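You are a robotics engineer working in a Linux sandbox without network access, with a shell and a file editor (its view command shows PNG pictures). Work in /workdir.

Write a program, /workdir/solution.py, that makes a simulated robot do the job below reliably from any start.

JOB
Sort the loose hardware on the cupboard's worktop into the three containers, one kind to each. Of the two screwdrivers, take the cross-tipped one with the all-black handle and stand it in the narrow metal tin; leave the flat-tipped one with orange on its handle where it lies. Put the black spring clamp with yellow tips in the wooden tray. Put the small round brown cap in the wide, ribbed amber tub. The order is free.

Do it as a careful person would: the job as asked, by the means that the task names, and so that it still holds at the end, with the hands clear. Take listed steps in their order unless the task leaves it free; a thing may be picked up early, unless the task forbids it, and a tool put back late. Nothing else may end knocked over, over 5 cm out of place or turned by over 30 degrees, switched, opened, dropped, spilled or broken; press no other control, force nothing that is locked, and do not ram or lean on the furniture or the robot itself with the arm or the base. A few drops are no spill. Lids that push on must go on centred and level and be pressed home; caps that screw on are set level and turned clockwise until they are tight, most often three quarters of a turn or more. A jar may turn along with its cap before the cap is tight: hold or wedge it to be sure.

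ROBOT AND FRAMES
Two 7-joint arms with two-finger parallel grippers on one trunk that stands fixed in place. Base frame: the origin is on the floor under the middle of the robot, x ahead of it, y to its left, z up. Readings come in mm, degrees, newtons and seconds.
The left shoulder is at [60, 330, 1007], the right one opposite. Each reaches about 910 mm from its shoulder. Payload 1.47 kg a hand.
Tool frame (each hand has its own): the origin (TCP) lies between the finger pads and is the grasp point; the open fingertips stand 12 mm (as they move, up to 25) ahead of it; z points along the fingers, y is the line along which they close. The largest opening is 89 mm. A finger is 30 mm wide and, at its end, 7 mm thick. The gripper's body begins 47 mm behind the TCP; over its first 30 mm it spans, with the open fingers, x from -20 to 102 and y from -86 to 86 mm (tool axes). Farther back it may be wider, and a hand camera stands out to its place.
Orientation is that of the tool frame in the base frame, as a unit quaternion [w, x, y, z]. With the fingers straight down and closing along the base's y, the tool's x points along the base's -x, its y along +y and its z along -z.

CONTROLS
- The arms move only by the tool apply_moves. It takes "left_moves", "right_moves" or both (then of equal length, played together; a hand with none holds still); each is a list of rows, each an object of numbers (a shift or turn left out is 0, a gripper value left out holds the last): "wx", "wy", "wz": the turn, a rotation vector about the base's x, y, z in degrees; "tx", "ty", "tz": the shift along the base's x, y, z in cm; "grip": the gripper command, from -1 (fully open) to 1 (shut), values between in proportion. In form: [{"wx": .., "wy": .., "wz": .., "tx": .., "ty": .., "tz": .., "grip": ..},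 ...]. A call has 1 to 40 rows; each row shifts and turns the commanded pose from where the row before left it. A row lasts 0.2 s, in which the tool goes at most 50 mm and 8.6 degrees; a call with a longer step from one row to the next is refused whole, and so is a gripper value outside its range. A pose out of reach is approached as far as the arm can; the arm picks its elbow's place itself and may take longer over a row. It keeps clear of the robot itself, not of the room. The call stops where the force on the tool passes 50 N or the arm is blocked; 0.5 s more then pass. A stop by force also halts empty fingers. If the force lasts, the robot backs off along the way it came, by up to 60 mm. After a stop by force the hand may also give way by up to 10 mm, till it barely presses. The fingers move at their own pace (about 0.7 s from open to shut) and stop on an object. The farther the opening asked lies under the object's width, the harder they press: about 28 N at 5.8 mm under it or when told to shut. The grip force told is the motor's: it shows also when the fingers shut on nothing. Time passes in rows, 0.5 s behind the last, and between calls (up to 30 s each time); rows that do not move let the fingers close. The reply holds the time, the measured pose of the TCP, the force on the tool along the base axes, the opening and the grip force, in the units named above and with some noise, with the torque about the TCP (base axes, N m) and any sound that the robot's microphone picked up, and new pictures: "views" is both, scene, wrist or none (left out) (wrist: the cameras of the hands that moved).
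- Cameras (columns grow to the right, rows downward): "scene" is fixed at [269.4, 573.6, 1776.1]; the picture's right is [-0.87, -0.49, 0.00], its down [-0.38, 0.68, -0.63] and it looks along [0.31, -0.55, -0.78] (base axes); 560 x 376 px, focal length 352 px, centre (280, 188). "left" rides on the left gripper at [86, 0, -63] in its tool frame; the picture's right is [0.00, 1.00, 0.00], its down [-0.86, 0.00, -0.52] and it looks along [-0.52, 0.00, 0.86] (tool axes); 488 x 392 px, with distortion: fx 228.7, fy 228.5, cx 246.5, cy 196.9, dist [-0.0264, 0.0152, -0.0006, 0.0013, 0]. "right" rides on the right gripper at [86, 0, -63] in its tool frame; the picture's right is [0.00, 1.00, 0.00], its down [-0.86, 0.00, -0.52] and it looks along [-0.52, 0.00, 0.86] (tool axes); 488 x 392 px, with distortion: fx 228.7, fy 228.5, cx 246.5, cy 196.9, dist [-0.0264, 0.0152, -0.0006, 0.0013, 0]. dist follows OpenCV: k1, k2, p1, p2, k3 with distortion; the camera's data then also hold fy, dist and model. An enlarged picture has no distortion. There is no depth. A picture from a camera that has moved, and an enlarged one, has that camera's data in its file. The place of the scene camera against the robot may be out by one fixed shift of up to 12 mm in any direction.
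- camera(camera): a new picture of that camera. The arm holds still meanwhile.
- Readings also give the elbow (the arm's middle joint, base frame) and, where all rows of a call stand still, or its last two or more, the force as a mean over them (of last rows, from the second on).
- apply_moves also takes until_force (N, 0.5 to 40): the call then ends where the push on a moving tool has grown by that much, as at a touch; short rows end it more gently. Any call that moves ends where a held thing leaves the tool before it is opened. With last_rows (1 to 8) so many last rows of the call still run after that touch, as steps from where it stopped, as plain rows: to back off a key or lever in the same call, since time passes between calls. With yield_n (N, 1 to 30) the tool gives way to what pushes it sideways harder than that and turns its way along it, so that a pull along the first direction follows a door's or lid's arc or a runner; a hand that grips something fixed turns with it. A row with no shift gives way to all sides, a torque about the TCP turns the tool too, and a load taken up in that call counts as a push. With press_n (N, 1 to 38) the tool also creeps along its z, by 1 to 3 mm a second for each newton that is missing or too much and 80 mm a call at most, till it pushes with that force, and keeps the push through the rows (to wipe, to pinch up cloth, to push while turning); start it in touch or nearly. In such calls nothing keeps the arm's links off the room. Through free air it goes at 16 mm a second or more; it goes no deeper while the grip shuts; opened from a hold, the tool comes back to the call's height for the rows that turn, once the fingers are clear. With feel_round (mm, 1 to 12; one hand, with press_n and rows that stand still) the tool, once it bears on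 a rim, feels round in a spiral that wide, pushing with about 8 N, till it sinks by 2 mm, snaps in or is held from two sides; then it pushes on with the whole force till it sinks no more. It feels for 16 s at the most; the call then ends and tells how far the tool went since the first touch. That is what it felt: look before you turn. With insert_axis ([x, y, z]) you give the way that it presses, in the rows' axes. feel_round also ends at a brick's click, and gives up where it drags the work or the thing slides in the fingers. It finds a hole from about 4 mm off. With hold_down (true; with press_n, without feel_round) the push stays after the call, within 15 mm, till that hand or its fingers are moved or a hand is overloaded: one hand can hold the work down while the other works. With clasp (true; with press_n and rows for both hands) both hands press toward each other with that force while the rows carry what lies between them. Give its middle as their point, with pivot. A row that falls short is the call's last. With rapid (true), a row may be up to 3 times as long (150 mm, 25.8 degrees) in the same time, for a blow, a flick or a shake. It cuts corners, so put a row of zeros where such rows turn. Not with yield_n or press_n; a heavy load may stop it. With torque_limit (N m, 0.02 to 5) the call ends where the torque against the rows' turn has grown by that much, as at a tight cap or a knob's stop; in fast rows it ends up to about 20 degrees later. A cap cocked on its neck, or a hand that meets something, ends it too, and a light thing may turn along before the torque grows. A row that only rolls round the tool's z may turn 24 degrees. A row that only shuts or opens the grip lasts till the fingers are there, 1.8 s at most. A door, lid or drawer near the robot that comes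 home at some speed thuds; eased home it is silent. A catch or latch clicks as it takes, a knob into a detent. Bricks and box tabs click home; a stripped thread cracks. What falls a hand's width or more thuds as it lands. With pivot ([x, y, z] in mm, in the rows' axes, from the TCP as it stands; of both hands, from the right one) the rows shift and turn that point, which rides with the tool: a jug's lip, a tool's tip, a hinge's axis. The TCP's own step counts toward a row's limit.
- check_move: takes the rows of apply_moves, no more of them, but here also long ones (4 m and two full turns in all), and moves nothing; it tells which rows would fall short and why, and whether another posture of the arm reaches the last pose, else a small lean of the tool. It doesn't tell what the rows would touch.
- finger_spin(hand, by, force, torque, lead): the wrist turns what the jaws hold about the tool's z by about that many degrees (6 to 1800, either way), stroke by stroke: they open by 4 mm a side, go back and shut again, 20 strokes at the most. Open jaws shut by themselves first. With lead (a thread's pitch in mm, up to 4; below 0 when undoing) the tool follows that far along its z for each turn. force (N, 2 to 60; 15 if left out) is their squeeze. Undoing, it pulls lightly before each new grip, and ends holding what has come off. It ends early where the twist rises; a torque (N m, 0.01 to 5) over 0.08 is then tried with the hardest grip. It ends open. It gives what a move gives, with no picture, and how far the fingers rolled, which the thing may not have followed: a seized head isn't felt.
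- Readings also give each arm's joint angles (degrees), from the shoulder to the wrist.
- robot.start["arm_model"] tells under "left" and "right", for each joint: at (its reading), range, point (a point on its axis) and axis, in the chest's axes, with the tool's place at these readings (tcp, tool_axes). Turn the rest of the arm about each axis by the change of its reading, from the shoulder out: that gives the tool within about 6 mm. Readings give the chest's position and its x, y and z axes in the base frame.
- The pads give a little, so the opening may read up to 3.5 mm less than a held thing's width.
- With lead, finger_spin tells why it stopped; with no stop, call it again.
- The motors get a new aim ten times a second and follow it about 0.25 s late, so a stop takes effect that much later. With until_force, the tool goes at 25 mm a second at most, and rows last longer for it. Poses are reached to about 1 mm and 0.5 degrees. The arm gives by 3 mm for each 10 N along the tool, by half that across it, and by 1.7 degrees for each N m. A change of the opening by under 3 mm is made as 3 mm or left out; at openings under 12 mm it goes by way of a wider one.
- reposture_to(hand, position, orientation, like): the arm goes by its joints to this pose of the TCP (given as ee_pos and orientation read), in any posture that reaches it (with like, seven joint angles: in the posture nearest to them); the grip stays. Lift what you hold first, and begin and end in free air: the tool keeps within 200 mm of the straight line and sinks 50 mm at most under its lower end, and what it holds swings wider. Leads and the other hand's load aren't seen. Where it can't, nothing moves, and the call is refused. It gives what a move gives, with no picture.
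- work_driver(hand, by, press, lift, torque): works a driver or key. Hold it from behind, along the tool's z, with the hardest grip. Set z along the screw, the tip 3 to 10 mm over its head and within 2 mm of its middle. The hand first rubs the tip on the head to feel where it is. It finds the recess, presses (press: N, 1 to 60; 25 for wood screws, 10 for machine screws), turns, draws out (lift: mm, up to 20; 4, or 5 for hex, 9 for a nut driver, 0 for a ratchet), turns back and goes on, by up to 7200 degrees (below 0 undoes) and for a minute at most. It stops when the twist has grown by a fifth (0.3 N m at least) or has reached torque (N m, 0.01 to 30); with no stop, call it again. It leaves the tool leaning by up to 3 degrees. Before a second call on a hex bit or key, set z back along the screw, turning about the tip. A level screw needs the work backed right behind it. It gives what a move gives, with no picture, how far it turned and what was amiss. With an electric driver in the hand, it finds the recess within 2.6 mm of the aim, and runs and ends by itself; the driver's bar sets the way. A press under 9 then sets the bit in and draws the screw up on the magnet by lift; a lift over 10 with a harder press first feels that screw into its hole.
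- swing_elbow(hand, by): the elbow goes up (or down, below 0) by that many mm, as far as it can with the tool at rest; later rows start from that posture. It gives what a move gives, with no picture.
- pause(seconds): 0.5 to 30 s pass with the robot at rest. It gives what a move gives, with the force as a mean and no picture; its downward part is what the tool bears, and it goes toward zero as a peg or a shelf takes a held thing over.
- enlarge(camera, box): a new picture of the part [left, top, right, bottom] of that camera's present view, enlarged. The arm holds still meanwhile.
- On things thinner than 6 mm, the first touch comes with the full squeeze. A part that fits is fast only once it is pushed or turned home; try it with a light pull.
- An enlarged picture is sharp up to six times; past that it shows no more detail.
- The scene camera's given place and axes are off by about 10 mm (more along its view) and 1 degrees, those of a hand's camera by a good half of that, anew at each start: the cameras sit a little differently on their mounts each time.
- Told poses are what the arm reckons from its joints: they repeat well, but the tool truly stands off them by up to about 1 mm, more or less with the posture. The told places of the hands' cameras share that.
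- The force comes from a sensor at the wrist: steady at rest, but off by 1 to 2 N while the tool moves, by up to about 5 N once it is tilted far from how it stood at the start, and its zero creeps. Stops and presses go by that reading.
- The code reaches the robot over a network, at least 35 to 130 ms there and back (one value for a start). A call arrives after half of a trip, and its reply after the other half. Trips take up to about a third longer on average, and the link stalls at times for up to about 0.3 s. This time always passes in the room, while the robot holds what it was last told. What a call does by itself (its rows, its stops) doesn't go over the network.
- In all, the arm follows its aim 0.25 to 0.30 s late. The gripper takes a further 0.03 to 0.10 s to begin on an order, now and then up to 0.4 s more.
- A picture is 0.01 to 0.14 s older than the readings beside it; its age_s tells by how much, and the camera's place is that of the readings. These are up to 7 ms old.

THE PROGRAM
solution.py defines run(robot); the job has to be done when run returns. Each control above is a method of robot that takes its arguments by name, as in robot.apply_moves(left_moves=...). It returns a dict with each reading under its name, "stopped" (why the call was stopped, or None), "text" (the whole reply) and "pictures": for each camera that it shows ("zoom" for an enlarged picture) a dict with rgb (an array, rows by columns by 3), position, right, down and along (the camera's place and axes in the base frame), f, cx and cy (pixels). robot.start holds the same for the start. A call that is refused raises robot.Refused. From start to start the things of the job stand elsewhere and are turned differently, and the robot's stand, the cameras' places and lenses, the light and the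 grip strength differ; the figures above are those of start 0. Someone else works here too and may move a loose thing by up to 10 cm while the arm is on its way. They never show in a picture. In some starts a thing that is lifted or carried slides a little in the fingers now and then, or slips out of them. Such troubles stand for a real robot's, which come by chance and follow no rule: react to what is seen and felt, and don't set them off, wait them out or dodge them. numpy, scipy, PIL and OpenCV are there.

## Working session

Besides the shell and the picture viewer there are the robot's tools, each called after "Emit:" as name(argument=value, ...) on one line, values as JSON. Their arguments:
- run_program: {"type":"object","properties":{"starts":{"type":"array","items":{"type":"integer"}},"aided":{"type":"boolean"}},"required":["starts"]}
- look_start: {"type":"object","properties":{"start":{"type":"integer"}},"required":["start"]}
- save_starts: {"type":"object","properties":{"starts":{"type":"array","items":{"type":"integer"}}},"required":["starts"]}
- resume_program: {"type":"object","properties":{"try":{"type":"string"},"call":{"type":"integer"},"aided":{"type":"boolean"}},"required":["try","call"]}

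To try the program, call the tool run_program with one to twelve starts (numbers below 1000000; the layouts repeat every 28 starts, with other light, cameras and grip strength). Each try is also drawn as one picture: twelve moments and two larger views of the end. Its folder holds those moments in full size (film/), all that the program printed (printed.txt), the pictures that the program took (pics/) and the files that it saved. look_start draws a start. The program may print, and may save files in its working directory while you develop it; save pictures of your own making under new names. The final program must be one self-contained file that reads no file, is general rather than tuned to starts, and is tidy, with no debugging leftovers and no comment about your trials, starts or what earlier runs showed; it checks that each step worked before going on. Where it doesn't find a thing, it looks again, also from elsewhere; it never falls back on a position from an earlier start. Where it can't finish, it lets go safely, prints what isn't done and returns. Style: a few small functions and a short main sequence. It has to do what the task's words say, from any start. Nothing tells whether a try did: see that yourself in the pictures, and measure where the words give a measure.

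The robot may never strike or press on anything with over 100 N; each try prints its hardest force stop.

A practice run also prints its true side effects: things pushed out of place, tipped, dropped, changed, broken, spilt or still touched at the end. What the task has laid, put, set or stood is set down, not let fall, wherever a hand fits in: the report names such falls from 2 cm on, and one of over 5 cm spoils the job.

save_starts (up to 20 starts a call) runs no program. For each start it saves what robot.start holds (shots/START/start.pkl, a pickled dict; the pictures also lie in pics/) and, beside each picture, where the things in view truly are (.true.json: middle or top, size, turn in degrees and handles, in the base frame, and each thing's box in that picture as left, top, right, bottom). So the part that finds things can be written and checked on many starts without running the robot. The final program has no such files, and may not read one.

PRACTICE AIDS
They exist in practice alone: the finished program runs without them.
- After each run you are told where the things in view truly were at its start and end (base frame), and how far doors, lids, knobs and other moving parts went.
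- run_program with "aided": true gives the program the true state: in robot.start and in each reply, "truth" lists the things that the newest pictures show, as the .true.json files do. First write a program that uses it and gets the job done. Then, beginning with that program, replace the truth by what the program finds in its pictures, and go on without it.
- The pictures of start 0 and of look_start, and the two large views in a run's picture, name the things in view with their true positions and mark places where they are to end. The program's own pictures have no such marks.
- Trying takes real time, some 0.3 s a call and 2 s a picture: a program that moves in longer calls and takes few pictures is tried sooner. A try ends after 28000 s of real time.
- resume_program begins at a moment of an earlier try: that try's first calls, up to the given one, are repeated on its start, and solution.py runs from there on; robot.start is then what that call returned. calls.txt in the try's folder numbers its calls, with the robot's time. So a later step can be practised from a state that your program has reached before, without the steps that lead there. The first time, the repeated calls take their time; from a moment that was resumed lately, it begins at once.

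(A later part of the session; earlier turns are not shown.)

```bash
cd /workdir && echo == 7; grep -n -A22 "PLAN cap" runs/009_start7/trace.txt | cut -c1-150 | head -30; echo == 19; grep -A44 "PLAN screw" runs/009_start19/trace.txt | grep -v -E "pic|g=-1.00| r n=" | cut -c1-150 | head -50; grep -h "fit standing" runs/009_start{18,6,7}/trace.txt | awk '{print $4}' | sort -r | head -8 | xargs
```

```text
== 7
97:PLAN cap right [468 -303 880 45 17] 38 56 -> [647 -311 892 2 17]
98-#84 t=115.5 l n=1   [309 370 1192] j [63 -77 -17 131 -42 101 39] w 88.7 F [-0.1, -0.4, 0.6] 
99-#85 t=116.3 l n=1 g=-1.00  [309 370 1192] j [63 -77 -17 131 -42 101 39] w 88.7 F [-0.1, -0.5, 0.4] 
100-#86 t=117.6 r n=1 g=-0.26  [428 -302 1092] j [34 -50 -21 145 -28 54 25] w 56.1 F [1.1, 1.9, -0.8] 
101-#88 t=119.9 r n=8   [469 -303 980] j [60 -37 -54 138 -24 53 -24] w 56.1 F [0.7, 1.4, -0.5] 
102-#89 pic 17 right
103-  fit cap 0.89/1.0 [470 -301 850 0] d [0 0 0 0 0 0] err[1 0 0] by check_still_there
104-#90 t=125.2 r n=23  uf [468 -303 878] j [67 -28 -69 148 -26 33 -27] w 56.1 F [0.8, 1.2, -0.4] 
105-#91 pic 18 right
106-  fit cap 0.86/1.0 [470 -302 850 0] d [1 0 0 0 0 0] err[0 0 0] by check_still_there
107-#92 t=126.5 r n=1 g=1.00  [468 -303 878] j [66 -28 -69 148 -26 33 -27] w 37.1 F [0.9, 1.2, -0.6] 
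108-#93 t=127.5 r n=2   [469 -303 908] j [63 -31 -64 146 -26 39 -26] w 37.1 F [0.9, 1.0, -1.1] 
109-SETBACK the cap slipped out of the fingers
110-#94 t=128.9 r n=4   [468 -304 1080] j [60 -39 -47 124 -20 69 -24] w 37.1 F [0.7, 0.9, -0.9] 
111-#95 t=130.8 r n=6   [308 -370 1192] j [27 -69 -13 135 -22 83 15] w 37.1 F [1.4, 1.8, -0.8] 
112-#96 t=132.0 r n=1 g=-1.00  [308 -370 1192] j [26 -68 -13 135 -22 83 15] w 88.7 F [1.0, 1.8, -0.6] 
113-#98 t=135.0 l n=11   [579 259 1191] j [94 -36 -58 102 -49 73 38] w 88.7 F [-0.1, -0.5, 0.3] 
114-#99 t=135.9 l n=1 g=-1.00  [579 260 1192] j [94 -36 -58 102 -49 73 38] w 88.7 F [-0.2, -0.4, 0.0] 
115-#100 pic 19 left
116-#102 t=138.2 l n=8   [378 310 1192] j [70 -64 -23 128 -46 91 45] w 88.7 F [-0.3, -0.5, 0.3] 
117-#103 t=139.0 l n=1 g=-1.00  [379 310 1192] j [70 -64 -24 128 -46 92 45] w 88.7 F [0.0, -0.5, 0.4] 
118-#104 pic 20 left
119-#106 t=141.8 l n=10   [535 299 1101] j [104 -78 -57 106 -52 90 -27] w 88.7 F [-0.7, 2.5, 0.8] 
== 19
PLAN screwdriver left [433 97 880 77 -16] 6 32 -> [580 -21 983 -34 74]
#125 t=172.8 l n=1 g=0.28  [388 80 1092] j [86 -42 -31 136 -45 62 55] w 31.8 F [-0.3, 0.1, 0.1] 
#127 t=176.7 l n=16   [432 97 980] j [76 -13 -48 126 6 59 102] w 31.8 F [0.0, -0.2, 0.1] 
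  fit screwdriver 0.71/1.0 [427 74 850 77] d [1 0 0 0 0 0] err[4 -1 0] by check_still_there
#129 t=181.2 l n=23  uf [433 96 908] j [79 -6 -52 134 14 47 94] w 31.8 F [0.3, 0.4, 0.6] row 19 (left hand): the force on the tool changed by as muc
#130 t=182.2 l n=7  uf [433 96 908] j [79 -6 -52 133 15 47 93] w 31.8 F [0.3, 0.5, 1.1] row 2 (left hand): the force on the tool changed by as much
SETBACK the fingers met something on their way to the screwdriver
#131 t=183.6 l n=4   [433 97 1080] j [76 -16 -45 112 4 75 107] w 31.8 F [0.4, -0.1, 0.4] 
#132 t=184.4 l n=1   [432 96 1081] j [76 -17 -45 112 4 74 108] w 31.8 F [0.0, -0.2, 0.1] 
#133 t=187.4 l n=12   [309 370 1192] j [72 -80 -16 130 -47 107 44] w 31.8 F [-0.5, 0.1, -0.2] 
#139 t=193.8 l n=1   [309 370 1192] j [72 -79 -16 130 -47 107 44] w 88.8 F [-0.6, 0.1, -0.2] 
  fit standing screwdriver 0.00/1.0 [595 -30 851 1] d [3 -1 0 5 -5 0]  by is_put_away
  fit standing screwdriver 0.18/1.0 [589 -30 850 1] d [-3 -1 0 12 -10 0]  by is_put_away
  fit standing screwdriver 0.00/0.8 [586 -32 851 -1] d [-6 -3 0 5 8 0]  by is_put_away
  fit standing screwdriver 0.00/0.8 [597 -33 850 -1] d [4 -3 0 5 -1 0]  by is_put_away
  fit standing screwdriver 0.04/1.0 [585 -27 849 0] d [-7 3 0 7 -3 0]  by is_put_away
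  fit standing screwdriver 0.03/1.0 [568 -21 848 0] d [-24 9 0 9 -4 0]  by is_put_away
  fit standing screwdriver 0.00/0.8 [596 -30 850 0] d [4 -1 0 0 5 0]  by is_put_away
  fit standing screwdriver 0.00/0.8 [601 -28 849 0] d [8 1 0 0 -2 0]  by is_put_away
  fit standing screwdriver 0.00/1.0 [587 -24 849 0] d [-6 5 0 2 -3 0]  by is_put_away
  fit standing screwdriver 0.05/1.0 [594 -29 850 -1] d [2 1 0 0 -11 0]  by is_put_away
  fit standing screwdriver 0.00/1.0 [583 -16 851 -1] d [-9 14 0 4 -14 0]  by is_put_away
  fit standing screwdriver 0.00/0.4 [604 -62 846 3] d [12 -32 -1 3 30 0]  by is_put_away
  fit standing screwdriver 0.00/1.0 [594 -17 852 -1] d [1 13 0 -2 -5 0]  by is_put_away
  fit standing screwdriver 0.00/1.0 [580 -8 853 -1] d [-12 22 0 0 -8 0]  by is_put_away
  fit standing screwdriver 0.06/1.0 [593 -20 851 -1] d [1 10 0 1 -6 0]  by is_put_away
  fit standing screwdriver 0.00/0.5 [609 -36 846 7] d [17 -7 0 7 24 0]  by is_put_away
#148 t=204.5 l n=12   [388 85 1092] j [94 -46 -36 136 -51 68 59] w 88.8 F [-0.9, -0.3, -0.2] 
  fit tray 0.79/0.8 [612 150 850 90] d [0 0 0 0 0 0] err[0 -2 0] by update
  fit tin 0.98/0.6 [592 -30 850 0] d [0 0 0 0 0 0] err[0 -2 0] by update
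--
PLAN screwdriver left [436 194 880 78 -16] 6 32 -> [580 -21 983 -34 74]
#160 t=212.9 l n=1 g=0.28  [391 181 1091] j [84 -60 -32 142 -53 75 56] w 31.4 F [-0.4, 0.0, -0.2] 
#162 t=216.6 l n=15   [437 194 981] j [79 -31 -59 131 -11 63 106] w 31.4 F [0.2, -0.3, 0.4] 
  fit screwdriver 0.71/1.0 [431 172 850 78] d [1 0 0 0 0 0] err[4 -1 0] by check_still_there
#164 t=221.9 l n=23  uf [437 194 879] j [89 -23 -75 140 -9 45 99] w 31.4 F [0.2, -0.4, 0.3] 
  fit screwdriver 0.45/1.0 [432 174 850 77] d [4 0 0 0 0 0] err[7 -1 -1] by check_still_there
#166 t=223.2 l n=1 g=1.00  [437 194 879] j [89 -23 -75 140 -9 45 99] w 5.9 F [0.1, -0.2, 0.5] 
#167 t=224.2 l n=2   [436 194 909] j [84 -25 -68 138 -10 51 101] w 5.9 F [0.4, -0.1, -0.4] 
#169 t=227.2 l n=21   [496 105 973] j [107 -6 -71 121 -30 57 84] w 0.0 F [-0.4, 0.4, -0.2] row 9 (left hand): the held thing left the tool; the comman
SETBACK the left hand did not arrive (stopped in row 9 (left hand): the held thing left the tool; the commanded pose is now the measured one)
#170 t=228.4 l n=3   [496 104 1080] j [106 -12 -63 107 -32 75 82] w 0.0 F [-0.7, 0.3, -0.2] 
#174 t=232.5 l n=9   [578 260 1191] j [96 -38 -58 102 -51 75 40] w 0.0 F [-0.7, 0.0, 0.0] 
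#178 t=236.3 l n=8   [378 310 1192] j [72 -65 -24 128 -48 93 46] w 88.8 F [-0.7, 0.2, 0.2] 
#182 t=240.0 l n=10   [536 298 1102] j [105 -80 -56 106 -53 91 -26] w 88.8 F [-0.1, -0.2, 0.6] 
#186 t=245.4 l n=18   [514 195 1123] j [116 -21 -78 92 -30 94 98] w 88.8 F [-0.1, -0.6, -0.1] 
CAL left [2.69, -1.76, 10.54, -0.56, 0.19, -0.23]
#189 t=250.4 l n=8   [308 371 1191] j [84 -83 -14 129 -51 116 50] w 88.8 F [-0.5, 0.3, 0.1] 
CAL right [-1.4, -0.34, 3.9, 0.16, 0.04, -0.33]
0.43/0.8 0.40/0.7 0.37/1.0 0.37/1.0 0.36/1.0 0.36/0.7 0.34/1.0 0.34/1.0
```

View /workdir/runs/009_start19/film.png

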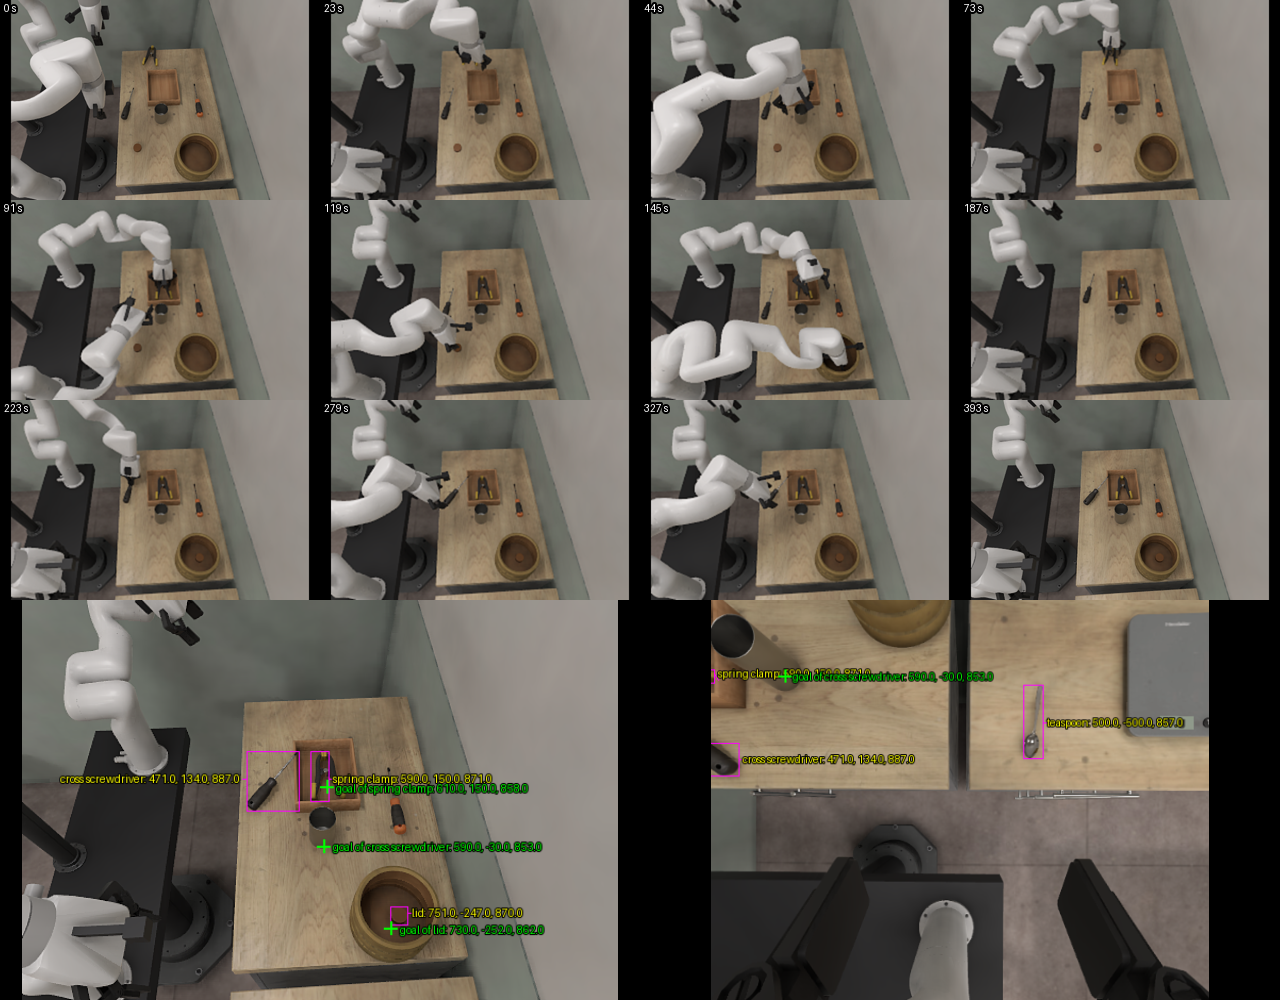

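```bash
cd /workdir && cat my/mk.sh && cat src/a_head.py src/b_hand.py
```

```text
cd /workdir; cat src/a_head.py src/b_hand.py src/c_sight.py src/d_jobs.py src/e_main.py > my/clean.py
if [ "$1" = final ]; then cp my/clean.py solution.py; else cat my/clean.py my/dbg.py > solution.py; fi; python -m py_compile solution.py; rm -rf __pycache__; wc -l my/clean.py
"""Sort a screwdriver, a spring clamp and a cap into their tin, tray and tub.

Lengths are in mm and angles in degrees, in the robot's base frame unless said otherwise.
"""
from collections import namedtuple
from contextlib import suppress
from itertools import combinations, cycle, product

import cv2
import numpy as np
from scipy import ndimage
from scipy.optimize import least_squares, minimize
from scipy.spatial.transform import Rotation

WORKTOP = 850.0
UP = np.array([0.0, 0.0, 1.0])


class Setback(Exception):
    """A step did not work; the worktop has to be looked at again."""


# ---------------------------------------------------------------- geometry

def wrap(angle):
    return (angle + 180) % 360 - 180


def heading(yaw):
    return np.array([np.cos(np.radians(yaw)), np.sin(np.radians(yaw)), 0.0])


def bearing(vector):
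    return np.degrees(np.arctan2(vector[1], vector[0]))


def turn(x=0.0, y=0.0, z=0.0):
    return Rotation.from_euler("xyz", [x, y, z], degrees=True).as_matrix()


class Frame(namedtuple("Frame", "pos axes")):
    """Place and orientation of a rigid body."""

    def __call__(self, points):
        return np.asarray(points) @ self.axes.T + self.pos

    def __matmul__(self, other):
        return Frame(self(other.pos), self.axes @ other.axes)

    def inverse(self):
        return Frame(-self.axes.T @ self.pos, self.axes.T)

    @property
    def yaw(self):
        return bearing(self.axes[:, 0])


def small_move(steps):
    """The frame given by three shifts and three turns."""
    return Frame(steps[:3], Rotation.from_rotvec(steps[3:], degrees=True).as_matrix())


def lying(x, y, yaw=0.0, z=WORKTOP):
    return Frame(np.array([x, y, z], float), turn(z=yaw))


class Pose(namedtuple("Pose", "pos yaw tilt")):
    """A tool pose: its camera side faces yaw, and the fingers lean from straight down toward there by tilt."""

    @property
    def frame(self):
        return Frame(np.asarray(self.pos, float), turn(180, -self.tilt, self.yaw))

    def moved(self, shift):
        return self._replace(pos=np.add(self.pos, shift))

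    def raised_to(self, z):
        return self.moved((z - self.pos[2]) * UP)


def line(a, b, n):
    return np.linspace(a, b, n)


def ring(radius, z, n=24):
    return np.array([radius * heading(a) + z * UP for a in np.arange(n) * 360 / n])


def mirrored(points):
    """The points and their mirror images across the x-z plane."""
    return np.vstack([points, np.multiply(points, [1, -1, 1])])


# ---------------------------------------------------------------- the hands

SHOULDER = {"left": np.array([60.0, 330.0, 1007.0]), "right": np.array([60.0, -330.0, 1007.0])}
WRIST = np.array([-76.0, 0.0, -247.0])  # centre of the wrist in the tool frame, the camera facing away from it
WRIST_REACH = 628.0
MAX_YAW = 150.0  # from the arm's own bearing; the last joint ends soon after
LENS = np.array([86.0, 0.0, -63.0])
LENS_TILT = 31.0  # the tool's tilt at which its camera looks straight down
FULL_OPENING = 89.0


def finger_reach(opening):
    """How far the fingertips stand ahead of the TCP; they swing on links of 55 mm."""
    return np.sqrt(55**2 - ((opening - 18) / 2) ** 2) - 30


def finger_outline(opening):
    """Convex pieces (pad, bracket, link) of the finger on the tool's +y side, as corner points."""
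    y, z = opening / 2, finger_reach(opening)
    elbow = (57 + 0.33 * opening, -38 - 0.38 * opening)
    pad = product((-15, 15), (y, y + 7), (z, z - 40))
    bracket = product((-9, 9), (y + 5, y + 14), (z - 8, z - 45))
    link = [(x, *p) for x in (-13, 13) for p in ((y, z - 42), (y + 19, z - 45), (12, -55), elbow)]
    return [np.array(list(piece), float) for piece in (pad, bracket, link)]


def hand_points(opening):
    """Points on the outside of the hand and the wrist, in the tool frame."""
    edges = [line(a, b, 5) for piece in finger_outline(opening) for a, b in combinations(piece, 2)]
    body = [line((-x, y, z), (x, y, z), 5) for x, z in ((24, -50), (32, -105), (38, -155)) for y in (0, 25, 48)]
    box = list(product((-56,), (0, 19), (-82, -121)))
    camera = [(x, y, z) for x, z in ((70, -72), (95, -60), (112, -85)) for y in (0, 18)]
    wrist = [ring(52, z, 12) + (x, 0, 0) for x, z in ((0, -190), (0, -250), (-76, -215), (-76, -280))]
    return mirrored(np.vstack(edges + body + wrist + [box, camera]))


def camera_over(x, y, z, yaw=0.0, tilt=LENS_TILT):
    """The tool pose that puts its camera at this place."""
    return Pose(np.array([x, y, z]) - turn(180, -tilt, yaw) @ LENS, yaw, tilt)


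class Hand:
    """One arm with its gripper and camera."""

    def __init__(self, robot, side, readings):
        self.robot, self.side, self.readings = robot, side, readings
        self.outward = np.sign(SHOULDER[side][1])
        self.mount_error = np.zeros(6)
        self.wood_tint = None

    def call(self, control, **arguments):
        try:
            reply = getattr(self.robot, control)(**arguments)
        except self.robot.Refused as refusal:
            raise Setback(f"the {self.side} arm refused a call ({refusal})") from None
        self.readings.update(reply)
        return reply

    @property
    def opening(self):
        return self.readings[self.side + "_width"]

    @property
    def holding(self):
        return self.readings[self.side + "_finger_force"] > 8 and self.opening > 3

    @property
    def frame(self):
        w, x, y, z = self.readings[self.side + "_orientation"]
        return Frame(np.array(self.readings[self.side + "_ee_pos"]), Rotation.from_quat([x, y, z, w]).as_matrix())

    @property
    def pose(self):
        pos, axes = self.frame
        return Pose(pos, bearing(axes[:, 1]) + 90, np.degrees(np.arctan2(axes[2, 0], -axes[2, 2])))

    def parts(self):
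        """Convex pieces of the fingers, the gripper's body and the arm, as they stand now."""
        fingers = [piece * (1, side, 1) for piece in finger_outline(self.opening) for side in (1, -1)]
        body = np.array(list(product((-40, 40), (-55, 55), (-62, -250))))
        return [self.frame(piece) for piece in fingers + [body]]

    def arm_bearing(self, pos):
        return bearing(np.subtract(pos, SHOULDER[self.side]))

    def twist(self, pose):
        """How far the last joint is turned from its middle, roughly."""
        return wrap(pose.yaw - self.arm_bearing(pose.frame(WRIST * UP)))

    def stretch(self, pose):
        """The distance from the shoulder to the wrist."""
        to_axis = pose.frame(WRIST * UP) - SHOULDER[self.side]
        along = pose.frame.axes[:, 2]
        side = np.cross(np.cross(UP, heading(bearing(to_axis))), along)
        return np.linalg.norm(to_axis + abs(WRIST[0]) * side / np.linalg.norm(side))

    def reaches(self, pose):
        return abs(self.twist(pose)) < MAX_YAW and self.stretch(pose) < WRIST_REACH

    def within_reach(self, pose):
        """The pose, drawn back toward the shoulder as far as the arm needs."""
        back = -5 * heading(self.arm_bearing(pose.frame(WRIST * UP)))
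        return next((p for p in (pose.moved(i * back) for i in range(60)) if self.stretch(p) < WRIST_REACH), pose)

    def between(self, a, b, step=45.0, sweep=8.0):
        """Poses from a to b; the yaw goes the way round that the last joint allows."""
        spin = self.twist(b) - self.twist(a)
        spin += wrap(b.yaw - a.yaw - spin)
        shift, lean = np.subtract(b.pos, a.pos), b.tilt - a.tilt
        n = int(np.ceil(max(np.linalg.norm(shift) / step, np.hypot(spin, lean) / sweep, 1)))
        return [Pose(a.pos + shift * t, a.yaw + spin * t, a.tilt + lean * t) for t in np.arange(1, n + 1) / n]

    def rows(self, route, **pace):
        rows, last = [], self.frame
        for a, b in zip([self.pose, *route], route):
            for pose in self.between(a, b, **pace):
                now = pose.frame
                spin = Rotation.from_matrix(now.axes @ last.axes.T).as_rotvec(degrees=True)
                rows.append(dict(zip(("tx", "ty", "tz", "wx", "wy", "wz"), map(float, (*(now.pos - last.pos) / 10, *spin)))))
                last = now
        return rows

    def can_follow(self, *route):
        rows = self.rows(route, step=400, sweep=35)
        return "fall short" not in self.call("check_move", **{self.side + "_moves": rows[:40]})["text"]

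    def follow(self, *route, until_force=None, **pace):
        """Move along the route; returns why the arm stopped early, or None."""
        rows = self.rows(route, **pace)
        guard = {"until_force": until_force} if until_force else {}
        for i in range(0, len(rows), 40):
            stopped = self.call("apply_moves", **{self.side + "_moves": rows[i:i + 40]}, **guard)["stopped"]
            if stopped:
                return stopped
        return None

    def move(self, *route, **pace):
        """Move through free air, and make sure that the tool arrives."""
        stopped = self.follow(*route, **pace)
        (pos, axes), goal = self.frame, route[-1].frame
        if stopped or np.linalg.norm(pos - goal.pos) > 8 or np.linalg.norm(axes - goal.axes) > 0.1:
            raise Setback(f"the {self.side} hand did not arrive ({stopped or 'out of reach'})")

    def feel_toward(self, goal, force=4.0):
        """Go slowly until the goal or a touch; returns how far short of the goal the tool is."""
        for _ in range(4):
            before = self.frame.pos
            if not self.follow(goal, until_force=force, step=4.5, sweep=2) or np.linalg.norm(self.frame.pos - before) < 2:
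                break
        return np.linalg.norm(self.frame.pos - goal.pos)

    def open_to(self, opening):
        self.call("apply_moves", **{self.side + "_moves": [{"grip": float(np.clip(1 - 2 * opening / FULL_OPENING, -1, 1))}]})

    def rise(self, height=230.0):
        if self.pose.pos[2] < WORKTOP + height:
            self.follow(self.within_reach(self.pose.raised_to(WORKTOP + height)))

    def park(self):
        self.rise()
        self.follow(camera_over(350, 370 * self.outward, WORKTOP + 440))
        self.open_to(FULL_OPENING)
```

```bash
cd /workdir && cat src/c_sight.py
```

```text
# ---------------------------------------------------------------- the things

def wall(a, b, half, height, foot=0):
    """Corner points of an upright wall from a to b with round ends."""
    return np.vstack([ring(half, z, 24 if half > 12 else 8) + (*end, 0) for end in (a, b) for z in (foot, height)])


def turned(*profile):
    """Corner points of a round part of a screwdriver, from its (x, radius) pairs."""
    return np.vstack([ring(radius, x, 12)[:, ::-1] + SHAFT_HEIGHT * UP for x, radius in profile])


def both_arms(*walls):
    return [((a, side * b), (c, side * d), *size) for (a, b), (c, d), *size in walls for side in (1, -1)]


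SHAFT_HEIGHT = 15.5
BUTT = np.array([-106.0, 0.0, SHAFT_HEIGHT])
MIDDLE = (0, 0), (0, 0)

# The room that each thing takes up, as walls in its own frame: x points to a tool's tip, z up from the worktop.
SOLIDS = {
    "tub": [(*MIDDLE, 92, 115)],
    "tray": both_arms(((-101, 81), (101, 81), 4, 50)) + [((x, -81), (x, 81), 4, 50) for x in (-101, 101)],
    "tin": [(*MIDDLE, 32, 100)],
    "clamp": both_arms(((-79, 41), (-43, 36), 8, 26), ((-60, 32), (-10, 21), 8, 26), ((-10, 21), (30, 20), 7, 26),
                       ((30, 20), (63, 2), 7, 26), ((0, 0), (0, 20), 10, 26)),
    "flat screwdriver": [((-90, 0), (-15, 0), 17, 31), ((0, 0), (96, 0), 3, 19)],
    "screwdriver": [((-90, 0), (-15, 0), 17, 31), ((0, 0), (96, 0), 3, 19)],
    "cap": [(*MIDDLE, 19, 16)],
    "standing screwdriver": [(*MIDDLE, 45, 210)],
}
FLOOR = {"tin": 3.0, "tray": 8.0, "tub": 12.0}

# What the cameras see of each thing: convex pieces by colour.
LOOKS = {
    "tub": {"brown": [np.vstack([ring(radius, z, 32) for radius, z in ((86, 0), (91, 20), (91, 100), (86, 115))])]},
    "tray": {"brown": [np.array(list(product((-105, 105), (-85, 85), (0, 50))))]},
    "tin": {"black": [ring(31, 100)]},
    "clamp": {"black": [wall(*w) for w in both_arms(((-72, 33), (-35, 26), 4, 20, 5), ((-40, 26), (-3, 20), 7, 20, 5),
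                                                     ((-3, 20), (28, 19), 7, 20, 5), ((28, 19), (54, 12), 6, 20, 5), ((0, 11), (0, 14), 7, 18, 7))],
              "yellow": [wall(*w) for w in both_arms(((-80, 41), (-42, 37), 6, 20, 7), ((51, 3), (67, 3), 4, 21, 5))]},
    "flat screwdriver": {"orange": [turned((-108, 9), (-101, 16), (-91, 17)), turned((-27, 14), (-7, 15), (-2, 8))],
                         "black": [turned((-91, 17), (-45, 17), (-27, 14))],
                         "steel": [turned((0, 4), (98, 4))]},
    "screwdriver": {"black": [turned((-106, 9), (-98, 16), (-45, 16), (-22, 12)), turned((-22, 12), (-5, 14), (0, 8))],
                    "steel": [turned((0, 3), (98, 3))]},
    "cap": {"red-brown": [wall(*MIDDLE, 19, 16)]},
    "standing screwdriver": {"steel": [wall(*MIDDLE, 3, 207, 125)], "black": [wall(*MIDDLE, 3, 207, 192)]},
}
LOOKS["handle"] = {"black": LOOKS["screwdriver"]["black"]}
LOOSE = ("tub", "tray", "tin", "clamp", "flat screwdriver", "screwdriver", "cap")
ROUND = ("tub", "tin", "cap", "standing screwdriver")


def solid_pieces(things):
    return [frame(wall(*solid)) for name, frame in things.items() for solid in SOLIDS[name]]


# ---------------------------------------------------------------- pictures

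def ramp(value, low, high):
    return np.clip((value - low) / (high - low), 0, 1)


def blur(image, sigma):
    return cv2.GaussianBlur(image, (0, 0), sigma)


def silhouette(outlines, shape):
    """A picture that is 1 inside the convex hulls of these sets of pixels."""
    mask = np.zeros(shape, np.uint8)
    for pixels in outlines:
        if len(pixels) > 2:
            cv2.fillConvexPoly(mask, cv2.convexHull(np.round(16 * pixels).astype(np.int32)), 1, cv2.LINE_8, 4)
    return mask.astype(np.float32)


def surround_contrast(image, seen, sigma):
    """How much each pixel stands out from those around it, as far as they are seen."""
    return seen * (image - blur(image * seen, sigma) / (blur(seen, sigma) + 1e-3))


MAP_STEP = 3.0
MAP_CORNER = np.array([330.0, -480.0])


def map_points(z, step=MAP_STEP):
    """A level grid over the space in front of the robot."""
    x, y = np.meshgrid(np.arange(0, 700, step), np.arange(0, 1040, step), indexing="ij")
    return np.dstack([x + MAP_CORNER[0], y + MAP_CORNER[1], np.full(x.shape, z)])


class View:
    """A picture from a hand's camera, sorted into colours by comparing it with the worktop's wood."""

    def __init__(self, picture, hand, robot_parts):
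        self.hand, self.robot_parts = hand, robot_parts
        self.told = Frame(np.array(picture["position"]), np.c_[picture["right"], picture["down"], picture["along"]])
        self.focal, self.centre = picture["f"], np.array([picture["cx"], picture["cy"]]) - 0.5
        logs = np.log(blur(picture["rgb"].astype(np.float32), 0.8) + 4)
        light, tint = logs.mean(axis=2), logs[..., :2] - logs[..., 1:]
        if hand.wood_tint is None:
            hand.wood_tint = np.nanmedian(self.sample(tint, map_points(WORKTOP)[65:165, 50:270], np.nan), axis=(0, 1))
        red, gold = np.moveaxis(tint - hand.wood_tint, 2, 0)
        woody = (abs(red) < 0.06) & (abs(gold) < 0.1) & (light > np.median(light))
        self.light = light - (np.median(light[woody]) if woody.mean() > 0.02 else np.percentile(light, 90))
        self.colours = {
            "wood": ((abs(red) < 0.07) & (abs(gold) < 0.13) & (self.light > -0.6)).astype(np.float32),
            "steel": (ramp(-red - gold, 0, 0.25) + ramp(-self.light, 0, 0.8)) / 2,
            "black": ramp(-self.light, 0.35, 0.8) * ramp(-red - gold, -0.08, 0.08),
            "brown": ramp(red + gold, 0.08, 0.24),
            "red-brown": ramp(red, 0.02, 0.3),
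            "yellow": ramp(gold - red, 0.12, 0.35),
            "orange": ramp(red, 0.22, 0.38),
        }

    def camera(self, mount_error=None):
        return self.told @ small_move(self.hand.mount_error if mount_error is None else mount_error)

    def project(self, local):
        return self.centre + self.focal * local[..., :2] / np.maximum(local[..., 2:], 3)

    def pixels(self, points):
        return self.project(self.camera().inverse()(points))

    def on_worktop(self, pixels, mount_error):
        pos, axes = self.camera(mount_error)
        rays = np.c_[(pixels - self.centre) / self.focal, np.ones(len(pixels))] @ axes.T
        return pos + rays * (WORKTOP - pos[2]) / rays[:, 2:]

    def sample(self, image, points, outside=0.0):
        return cv2.remap(image, self.pixels(points).astype(np.float32), None, cv2.INTER_LINEAR, borderValue=(outside,) * 4)

    def seen(self, others):
        """1 where neither the robot nor any of these other things is in the picture."""
        to_camera = self.camera().inverse()
        pieces = [to_camera(piece) for piece in self.robot_parts + solid_pieces(others)]
        hidden = silhouette([self.project(piece[piece[:, 2] > 3]) for piece in pieces], self.light.shape)
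        return 1 - cv2.dilate(hidden, np.ones((5, 5)))


def grain_matches(a, b, reach, step=1.5, half=14):
    """Pixels of two views that show the same patch of wood grain."""
    points, grains, bare = map_points(WORKTOP, step), [], True
    for view in (a, b):
        light = view.sample(view.light, points)
        grains.append(blur(light, 1) - blur(light, 4))
        bare &= ndimage.minimum_filter(view.sample(view.colours["wood"], points) > 0.9, 41, mode="constant")
    here, there = [], []
    for i, j in 12 * np.argwhere(bare[::12, ::12]):
        patch, area = (cv2.getRectSubPix(grain, (2 * r + 1,) * 2, (float(j), float(i))) for grain, r in zip(grains, (half, half + reach)))
        likeness = cv2.matchTemplate(area, patch, cv2.TM_CCOEFF_NORMED)
        p, q = np.unravel_index(likeness.argmax(), likeness.shape)
        if likeness[p, q] > 0.65 and 0 < min(p, q) and max(p, q) < 2 * reach:
            peak = [k + (w - u) / (4 * v - 2 * u - 2 * w) for k, (u, v, w) in ((p, likeness[p - 1:p + 2, q]), (q, likeness[p, q - 1:q + 2]))]
            here.append(points[i, j])
            there.append(points[i, j] + step * np.array([peak[0] - reach, peak[1] - reach, 0]))
    return a.pixels(np.reshape(here, (-1, 3))), b.pixels(np.reshape(there, (-1, 3)))


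def calibrate(hand, views):
    """Find how the camera really sits on the hand: then the wood grain of all its views lines up."""
    def misfit(error):
        gaps = [(a.on_worktop(u, error) - b.on_worktop(v, error))[:, :2].ravel() for a, b, u, v in matches]
        return np.concatenate(gaps + [error / [5, 5, 5, 0.5, 0.5, 0.5]])

    for reach in (14, 4):
        matches = [(a, b, *grain_matches(a, b, reach)) for a, b in combinations(views, 2)]
        for loss in ("soft_l1", "cauchy"):
            hand.mount_error = least_squares(misfit, hand.mount_error, loss=loss, f_scale=0.6).x


# ---------------------------------------------------------------- finding the things

Sighting = namedtuple("Sighting", "frame score share")  # score: 1 for a perfect likeness; share: how much of it is seen
LYING, PINCHED, LEANING = [0, 1, 5], [0, 2, 4], [0, 1, 3, 4]  # which of the three shifts and three turns a thing can make


class Patch:
    """The part of a view round a thing, at a scale that shows outlines as sharp as `detail` mm."""
    SIGMA = 5

    def __init__(self, view, seen, name, frame, detail):
        self.view, self.looks, self.to_camera = view, LOOKS[name], view.camera().inverse()
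        local = self.to_camera(frame(np.vstack(sum(self.looks.values(), []))))
        self.depth, self.share = np.median(local[:, 2]), 0.0
        self.zoom = self.SIGMA * self.depth / (detail * view.focal)
        low, high = (np.clip(f(view.project(local), axis=0), -300, 800) * self.zoom for f in (np.min, np.max))
        if local[:, 2].min() < 20 or view.sample(seen, frame(np.vstack(sum(self.looks.values(), [])))[None]).max() < 0.1:
            return
        self.corner, size = low - 5 * self.SIGMA, np.ceil(high - low + 10 * self.SIGMA).astype(int)
        self.seen = self.cut(seen, size)
        self.contrast = {colour: surround_contrast(self.cut(view.colours[colour], size), self.seen, self.SIGMA) for colour in self.looks}
        drawn = sum(self.draw(frame).values())
        outline = cv2.morphologyEx(np.minimum(drawn, 1), cv2.MORPH_GRADIENT, np.ones((3, 3)))
        self.share = np.vdot(outline, self.seen) / (outline.sum() + 1)

    def cut(self, image, size):
        image = blur(image, 0.4 / self.zoom) if self.zoom < 0.8 else image
        return cv2.warpAffine(image, np.c_[self.zoom * np.eye(2), -self.corner], tuple(size))

    def draw(self, frame):
        to_camera = self.to_camera @ frame
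        return {colour: silhouette([self.view.project(to_camera(piece)) * self.zoom - self.corner for piece in pieces], self.seen.shape)
                for colour, pieces in self.looks.items()}

    def likeness(self, frame):
        return sum(np.vdot(mask, self.contrast[colour]) for colour, mask in self.draw(frame).items())

    def moments(self, frame):
        """For each colour, the sums for correlating the thing's own contrast with the picture's near it."""
        drawn, sums = self.draw(frame), []
        around = blur(sum(drawn.values()), self.SIGMA) > 0.02
        for colour, mask in drawn.items():
            near = around & (blur(drawn["black"], self.SIGMA) < 0.02) if colour == "steel" else around
            own, shown = (blur(image, self.SIGMA / 2)[near] for image in (surround_contrast(mask, self.seen, self.SIGMA), self.contrast[colour]))
            sums.append([own @ shown, own @ own, shown @ shown])
        return np.array(sums)


def fit(name, frame, views, others, freedom=LYING, details=(9, 3.5)):
    """Shift and turn the thing from this frame until its outlines lie on those in the views."""
    freedom = [axis for axis in freedom if axis != 5 or name not in ROUND]
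    seen = [view.seen(others) for view in views]

    def patches(detail):
        usable = [p for p in (Patch(view, part, name, frame, detail) for view, part in zip(views, seen)) if p.share > 0.2]
        return sorted(usable, key=lambda p: p.depth / p.share)[:4]

    def moved(steps):
        return frame @ small_move(steps @ np.eye(6)[freedom])

    for detail in details:
        best = patches(detail)
        if best:
            simplex = np.eye(len(freedom) + 1, len(freedom), -1) * 0.7 * detail
            frame = moved(minimize(lambda steps: -sum(p.likeness(moved(steps)) / p.depth for p in best), simplex[0], method="Nelder-Mead",
                                   options={"initial_simplex": simplex, "xatol": detail / 15, "fatol": np.inf}).x)
    best = patches(6)
    if not best:
        return Sighting(frame, 0.0, 0.0)
    both, own, shown = sum(p.moments(frame) for p in best).T
    correlations = np.maximum(both / np.sqrt(own * (shown + 0.02 * own) + 1e-6), 0)
    return Sighting(frame, correlations.prod() ** (1 / len(correlations)), max(p.share for p in best))


def likely_places(name, views, others, height=0.0, near=None, count=3):
    """The frames at which the thing, lying this high over the worktop, looks most like a map made from the views."""
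    looks, seen = LOOKS[name], [view.seen(others) for view in views]
    top = np.vstack(sum(looks.values(), []))[:, 2].max()
    points = map_points(WORKTOP + height + (top if name in FLOOR else top / 2))
    weights = [view.sample(part, points) for view, part in zip(views, seen)]
    covered = np.minimum(sum(weights), 1)
    maps = {colour: sum(w * view.sample(view.colours[colour], points) for view, w in zip(views, weights)) / (sum(weights) + 1e-3)
            for colour in [*looks, "wood"]}
    contrast = {colour: surround_contrast(maps[colour], covered, 3) for colour in looks}
    yaws, scores = [0] if name in ROUND else range(0, 360, 8), []
    for yaw in yaws:
        masks = {colour: silhouette([lying(0, 0, yaw)(piece)[:, 1::-1] / MAP_STEP + 48 for piece in pieces], (97, 97))
                 for colour, pieces in looks.items()}
        scores.append(sum(cv2.filter2D(contrast[colour], -1, mask, borderType=cv2.BORDER_CONSTANT) for colour, mask in masks.items()))
    allowed = blur(maps["wood"], 25) > 0.1 if near is None else np.linalg.norm((points - near)[..., :2], axis=2) < 65
    best = np.max(scores, axis=0) * allowed
    peaks = np.argwhere((best == ndimage.maximum_filter(best, 15)) & (best > 0.6 * best.max()))
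    return [lying(*points[i, j, :2], yaws[np.argmax([score[i, j] for score in scores])], WORKTOP + height)
            for i, j in sorted(peaks, key=lambda peak: -best[tuple(peak)])[:count]]


def shows_orange(driver, views, others):
    """Whether there is orange on the handle of a screwdriver that lies here."""
    points = driver(line(BUTT, SHAFT_HEIGHT * UP, 30))[None]
    seen = [view.sample(view.seen(others), points) for view in views]
    return sum(np.vdot(part, view.sample(view.colours["orange"], points)) for view, part in zip(views, seen)) > 0.12 * np.sum(seen)


def search(name, views, others, height=0.0):
    """The best sighting of the thing anywhere in these views."""
    found = [fit(name, frame, views, others) for frame in likely_places(name, views, others, height)]
    found = [s for s in found if s.share > 0.5 and not (name == "screwdriver" and shows_orange(s.frame, views, others))]
    return max(found, key=lambda s: s.score, default=Sighting(None, 0.0, 0.0))
```

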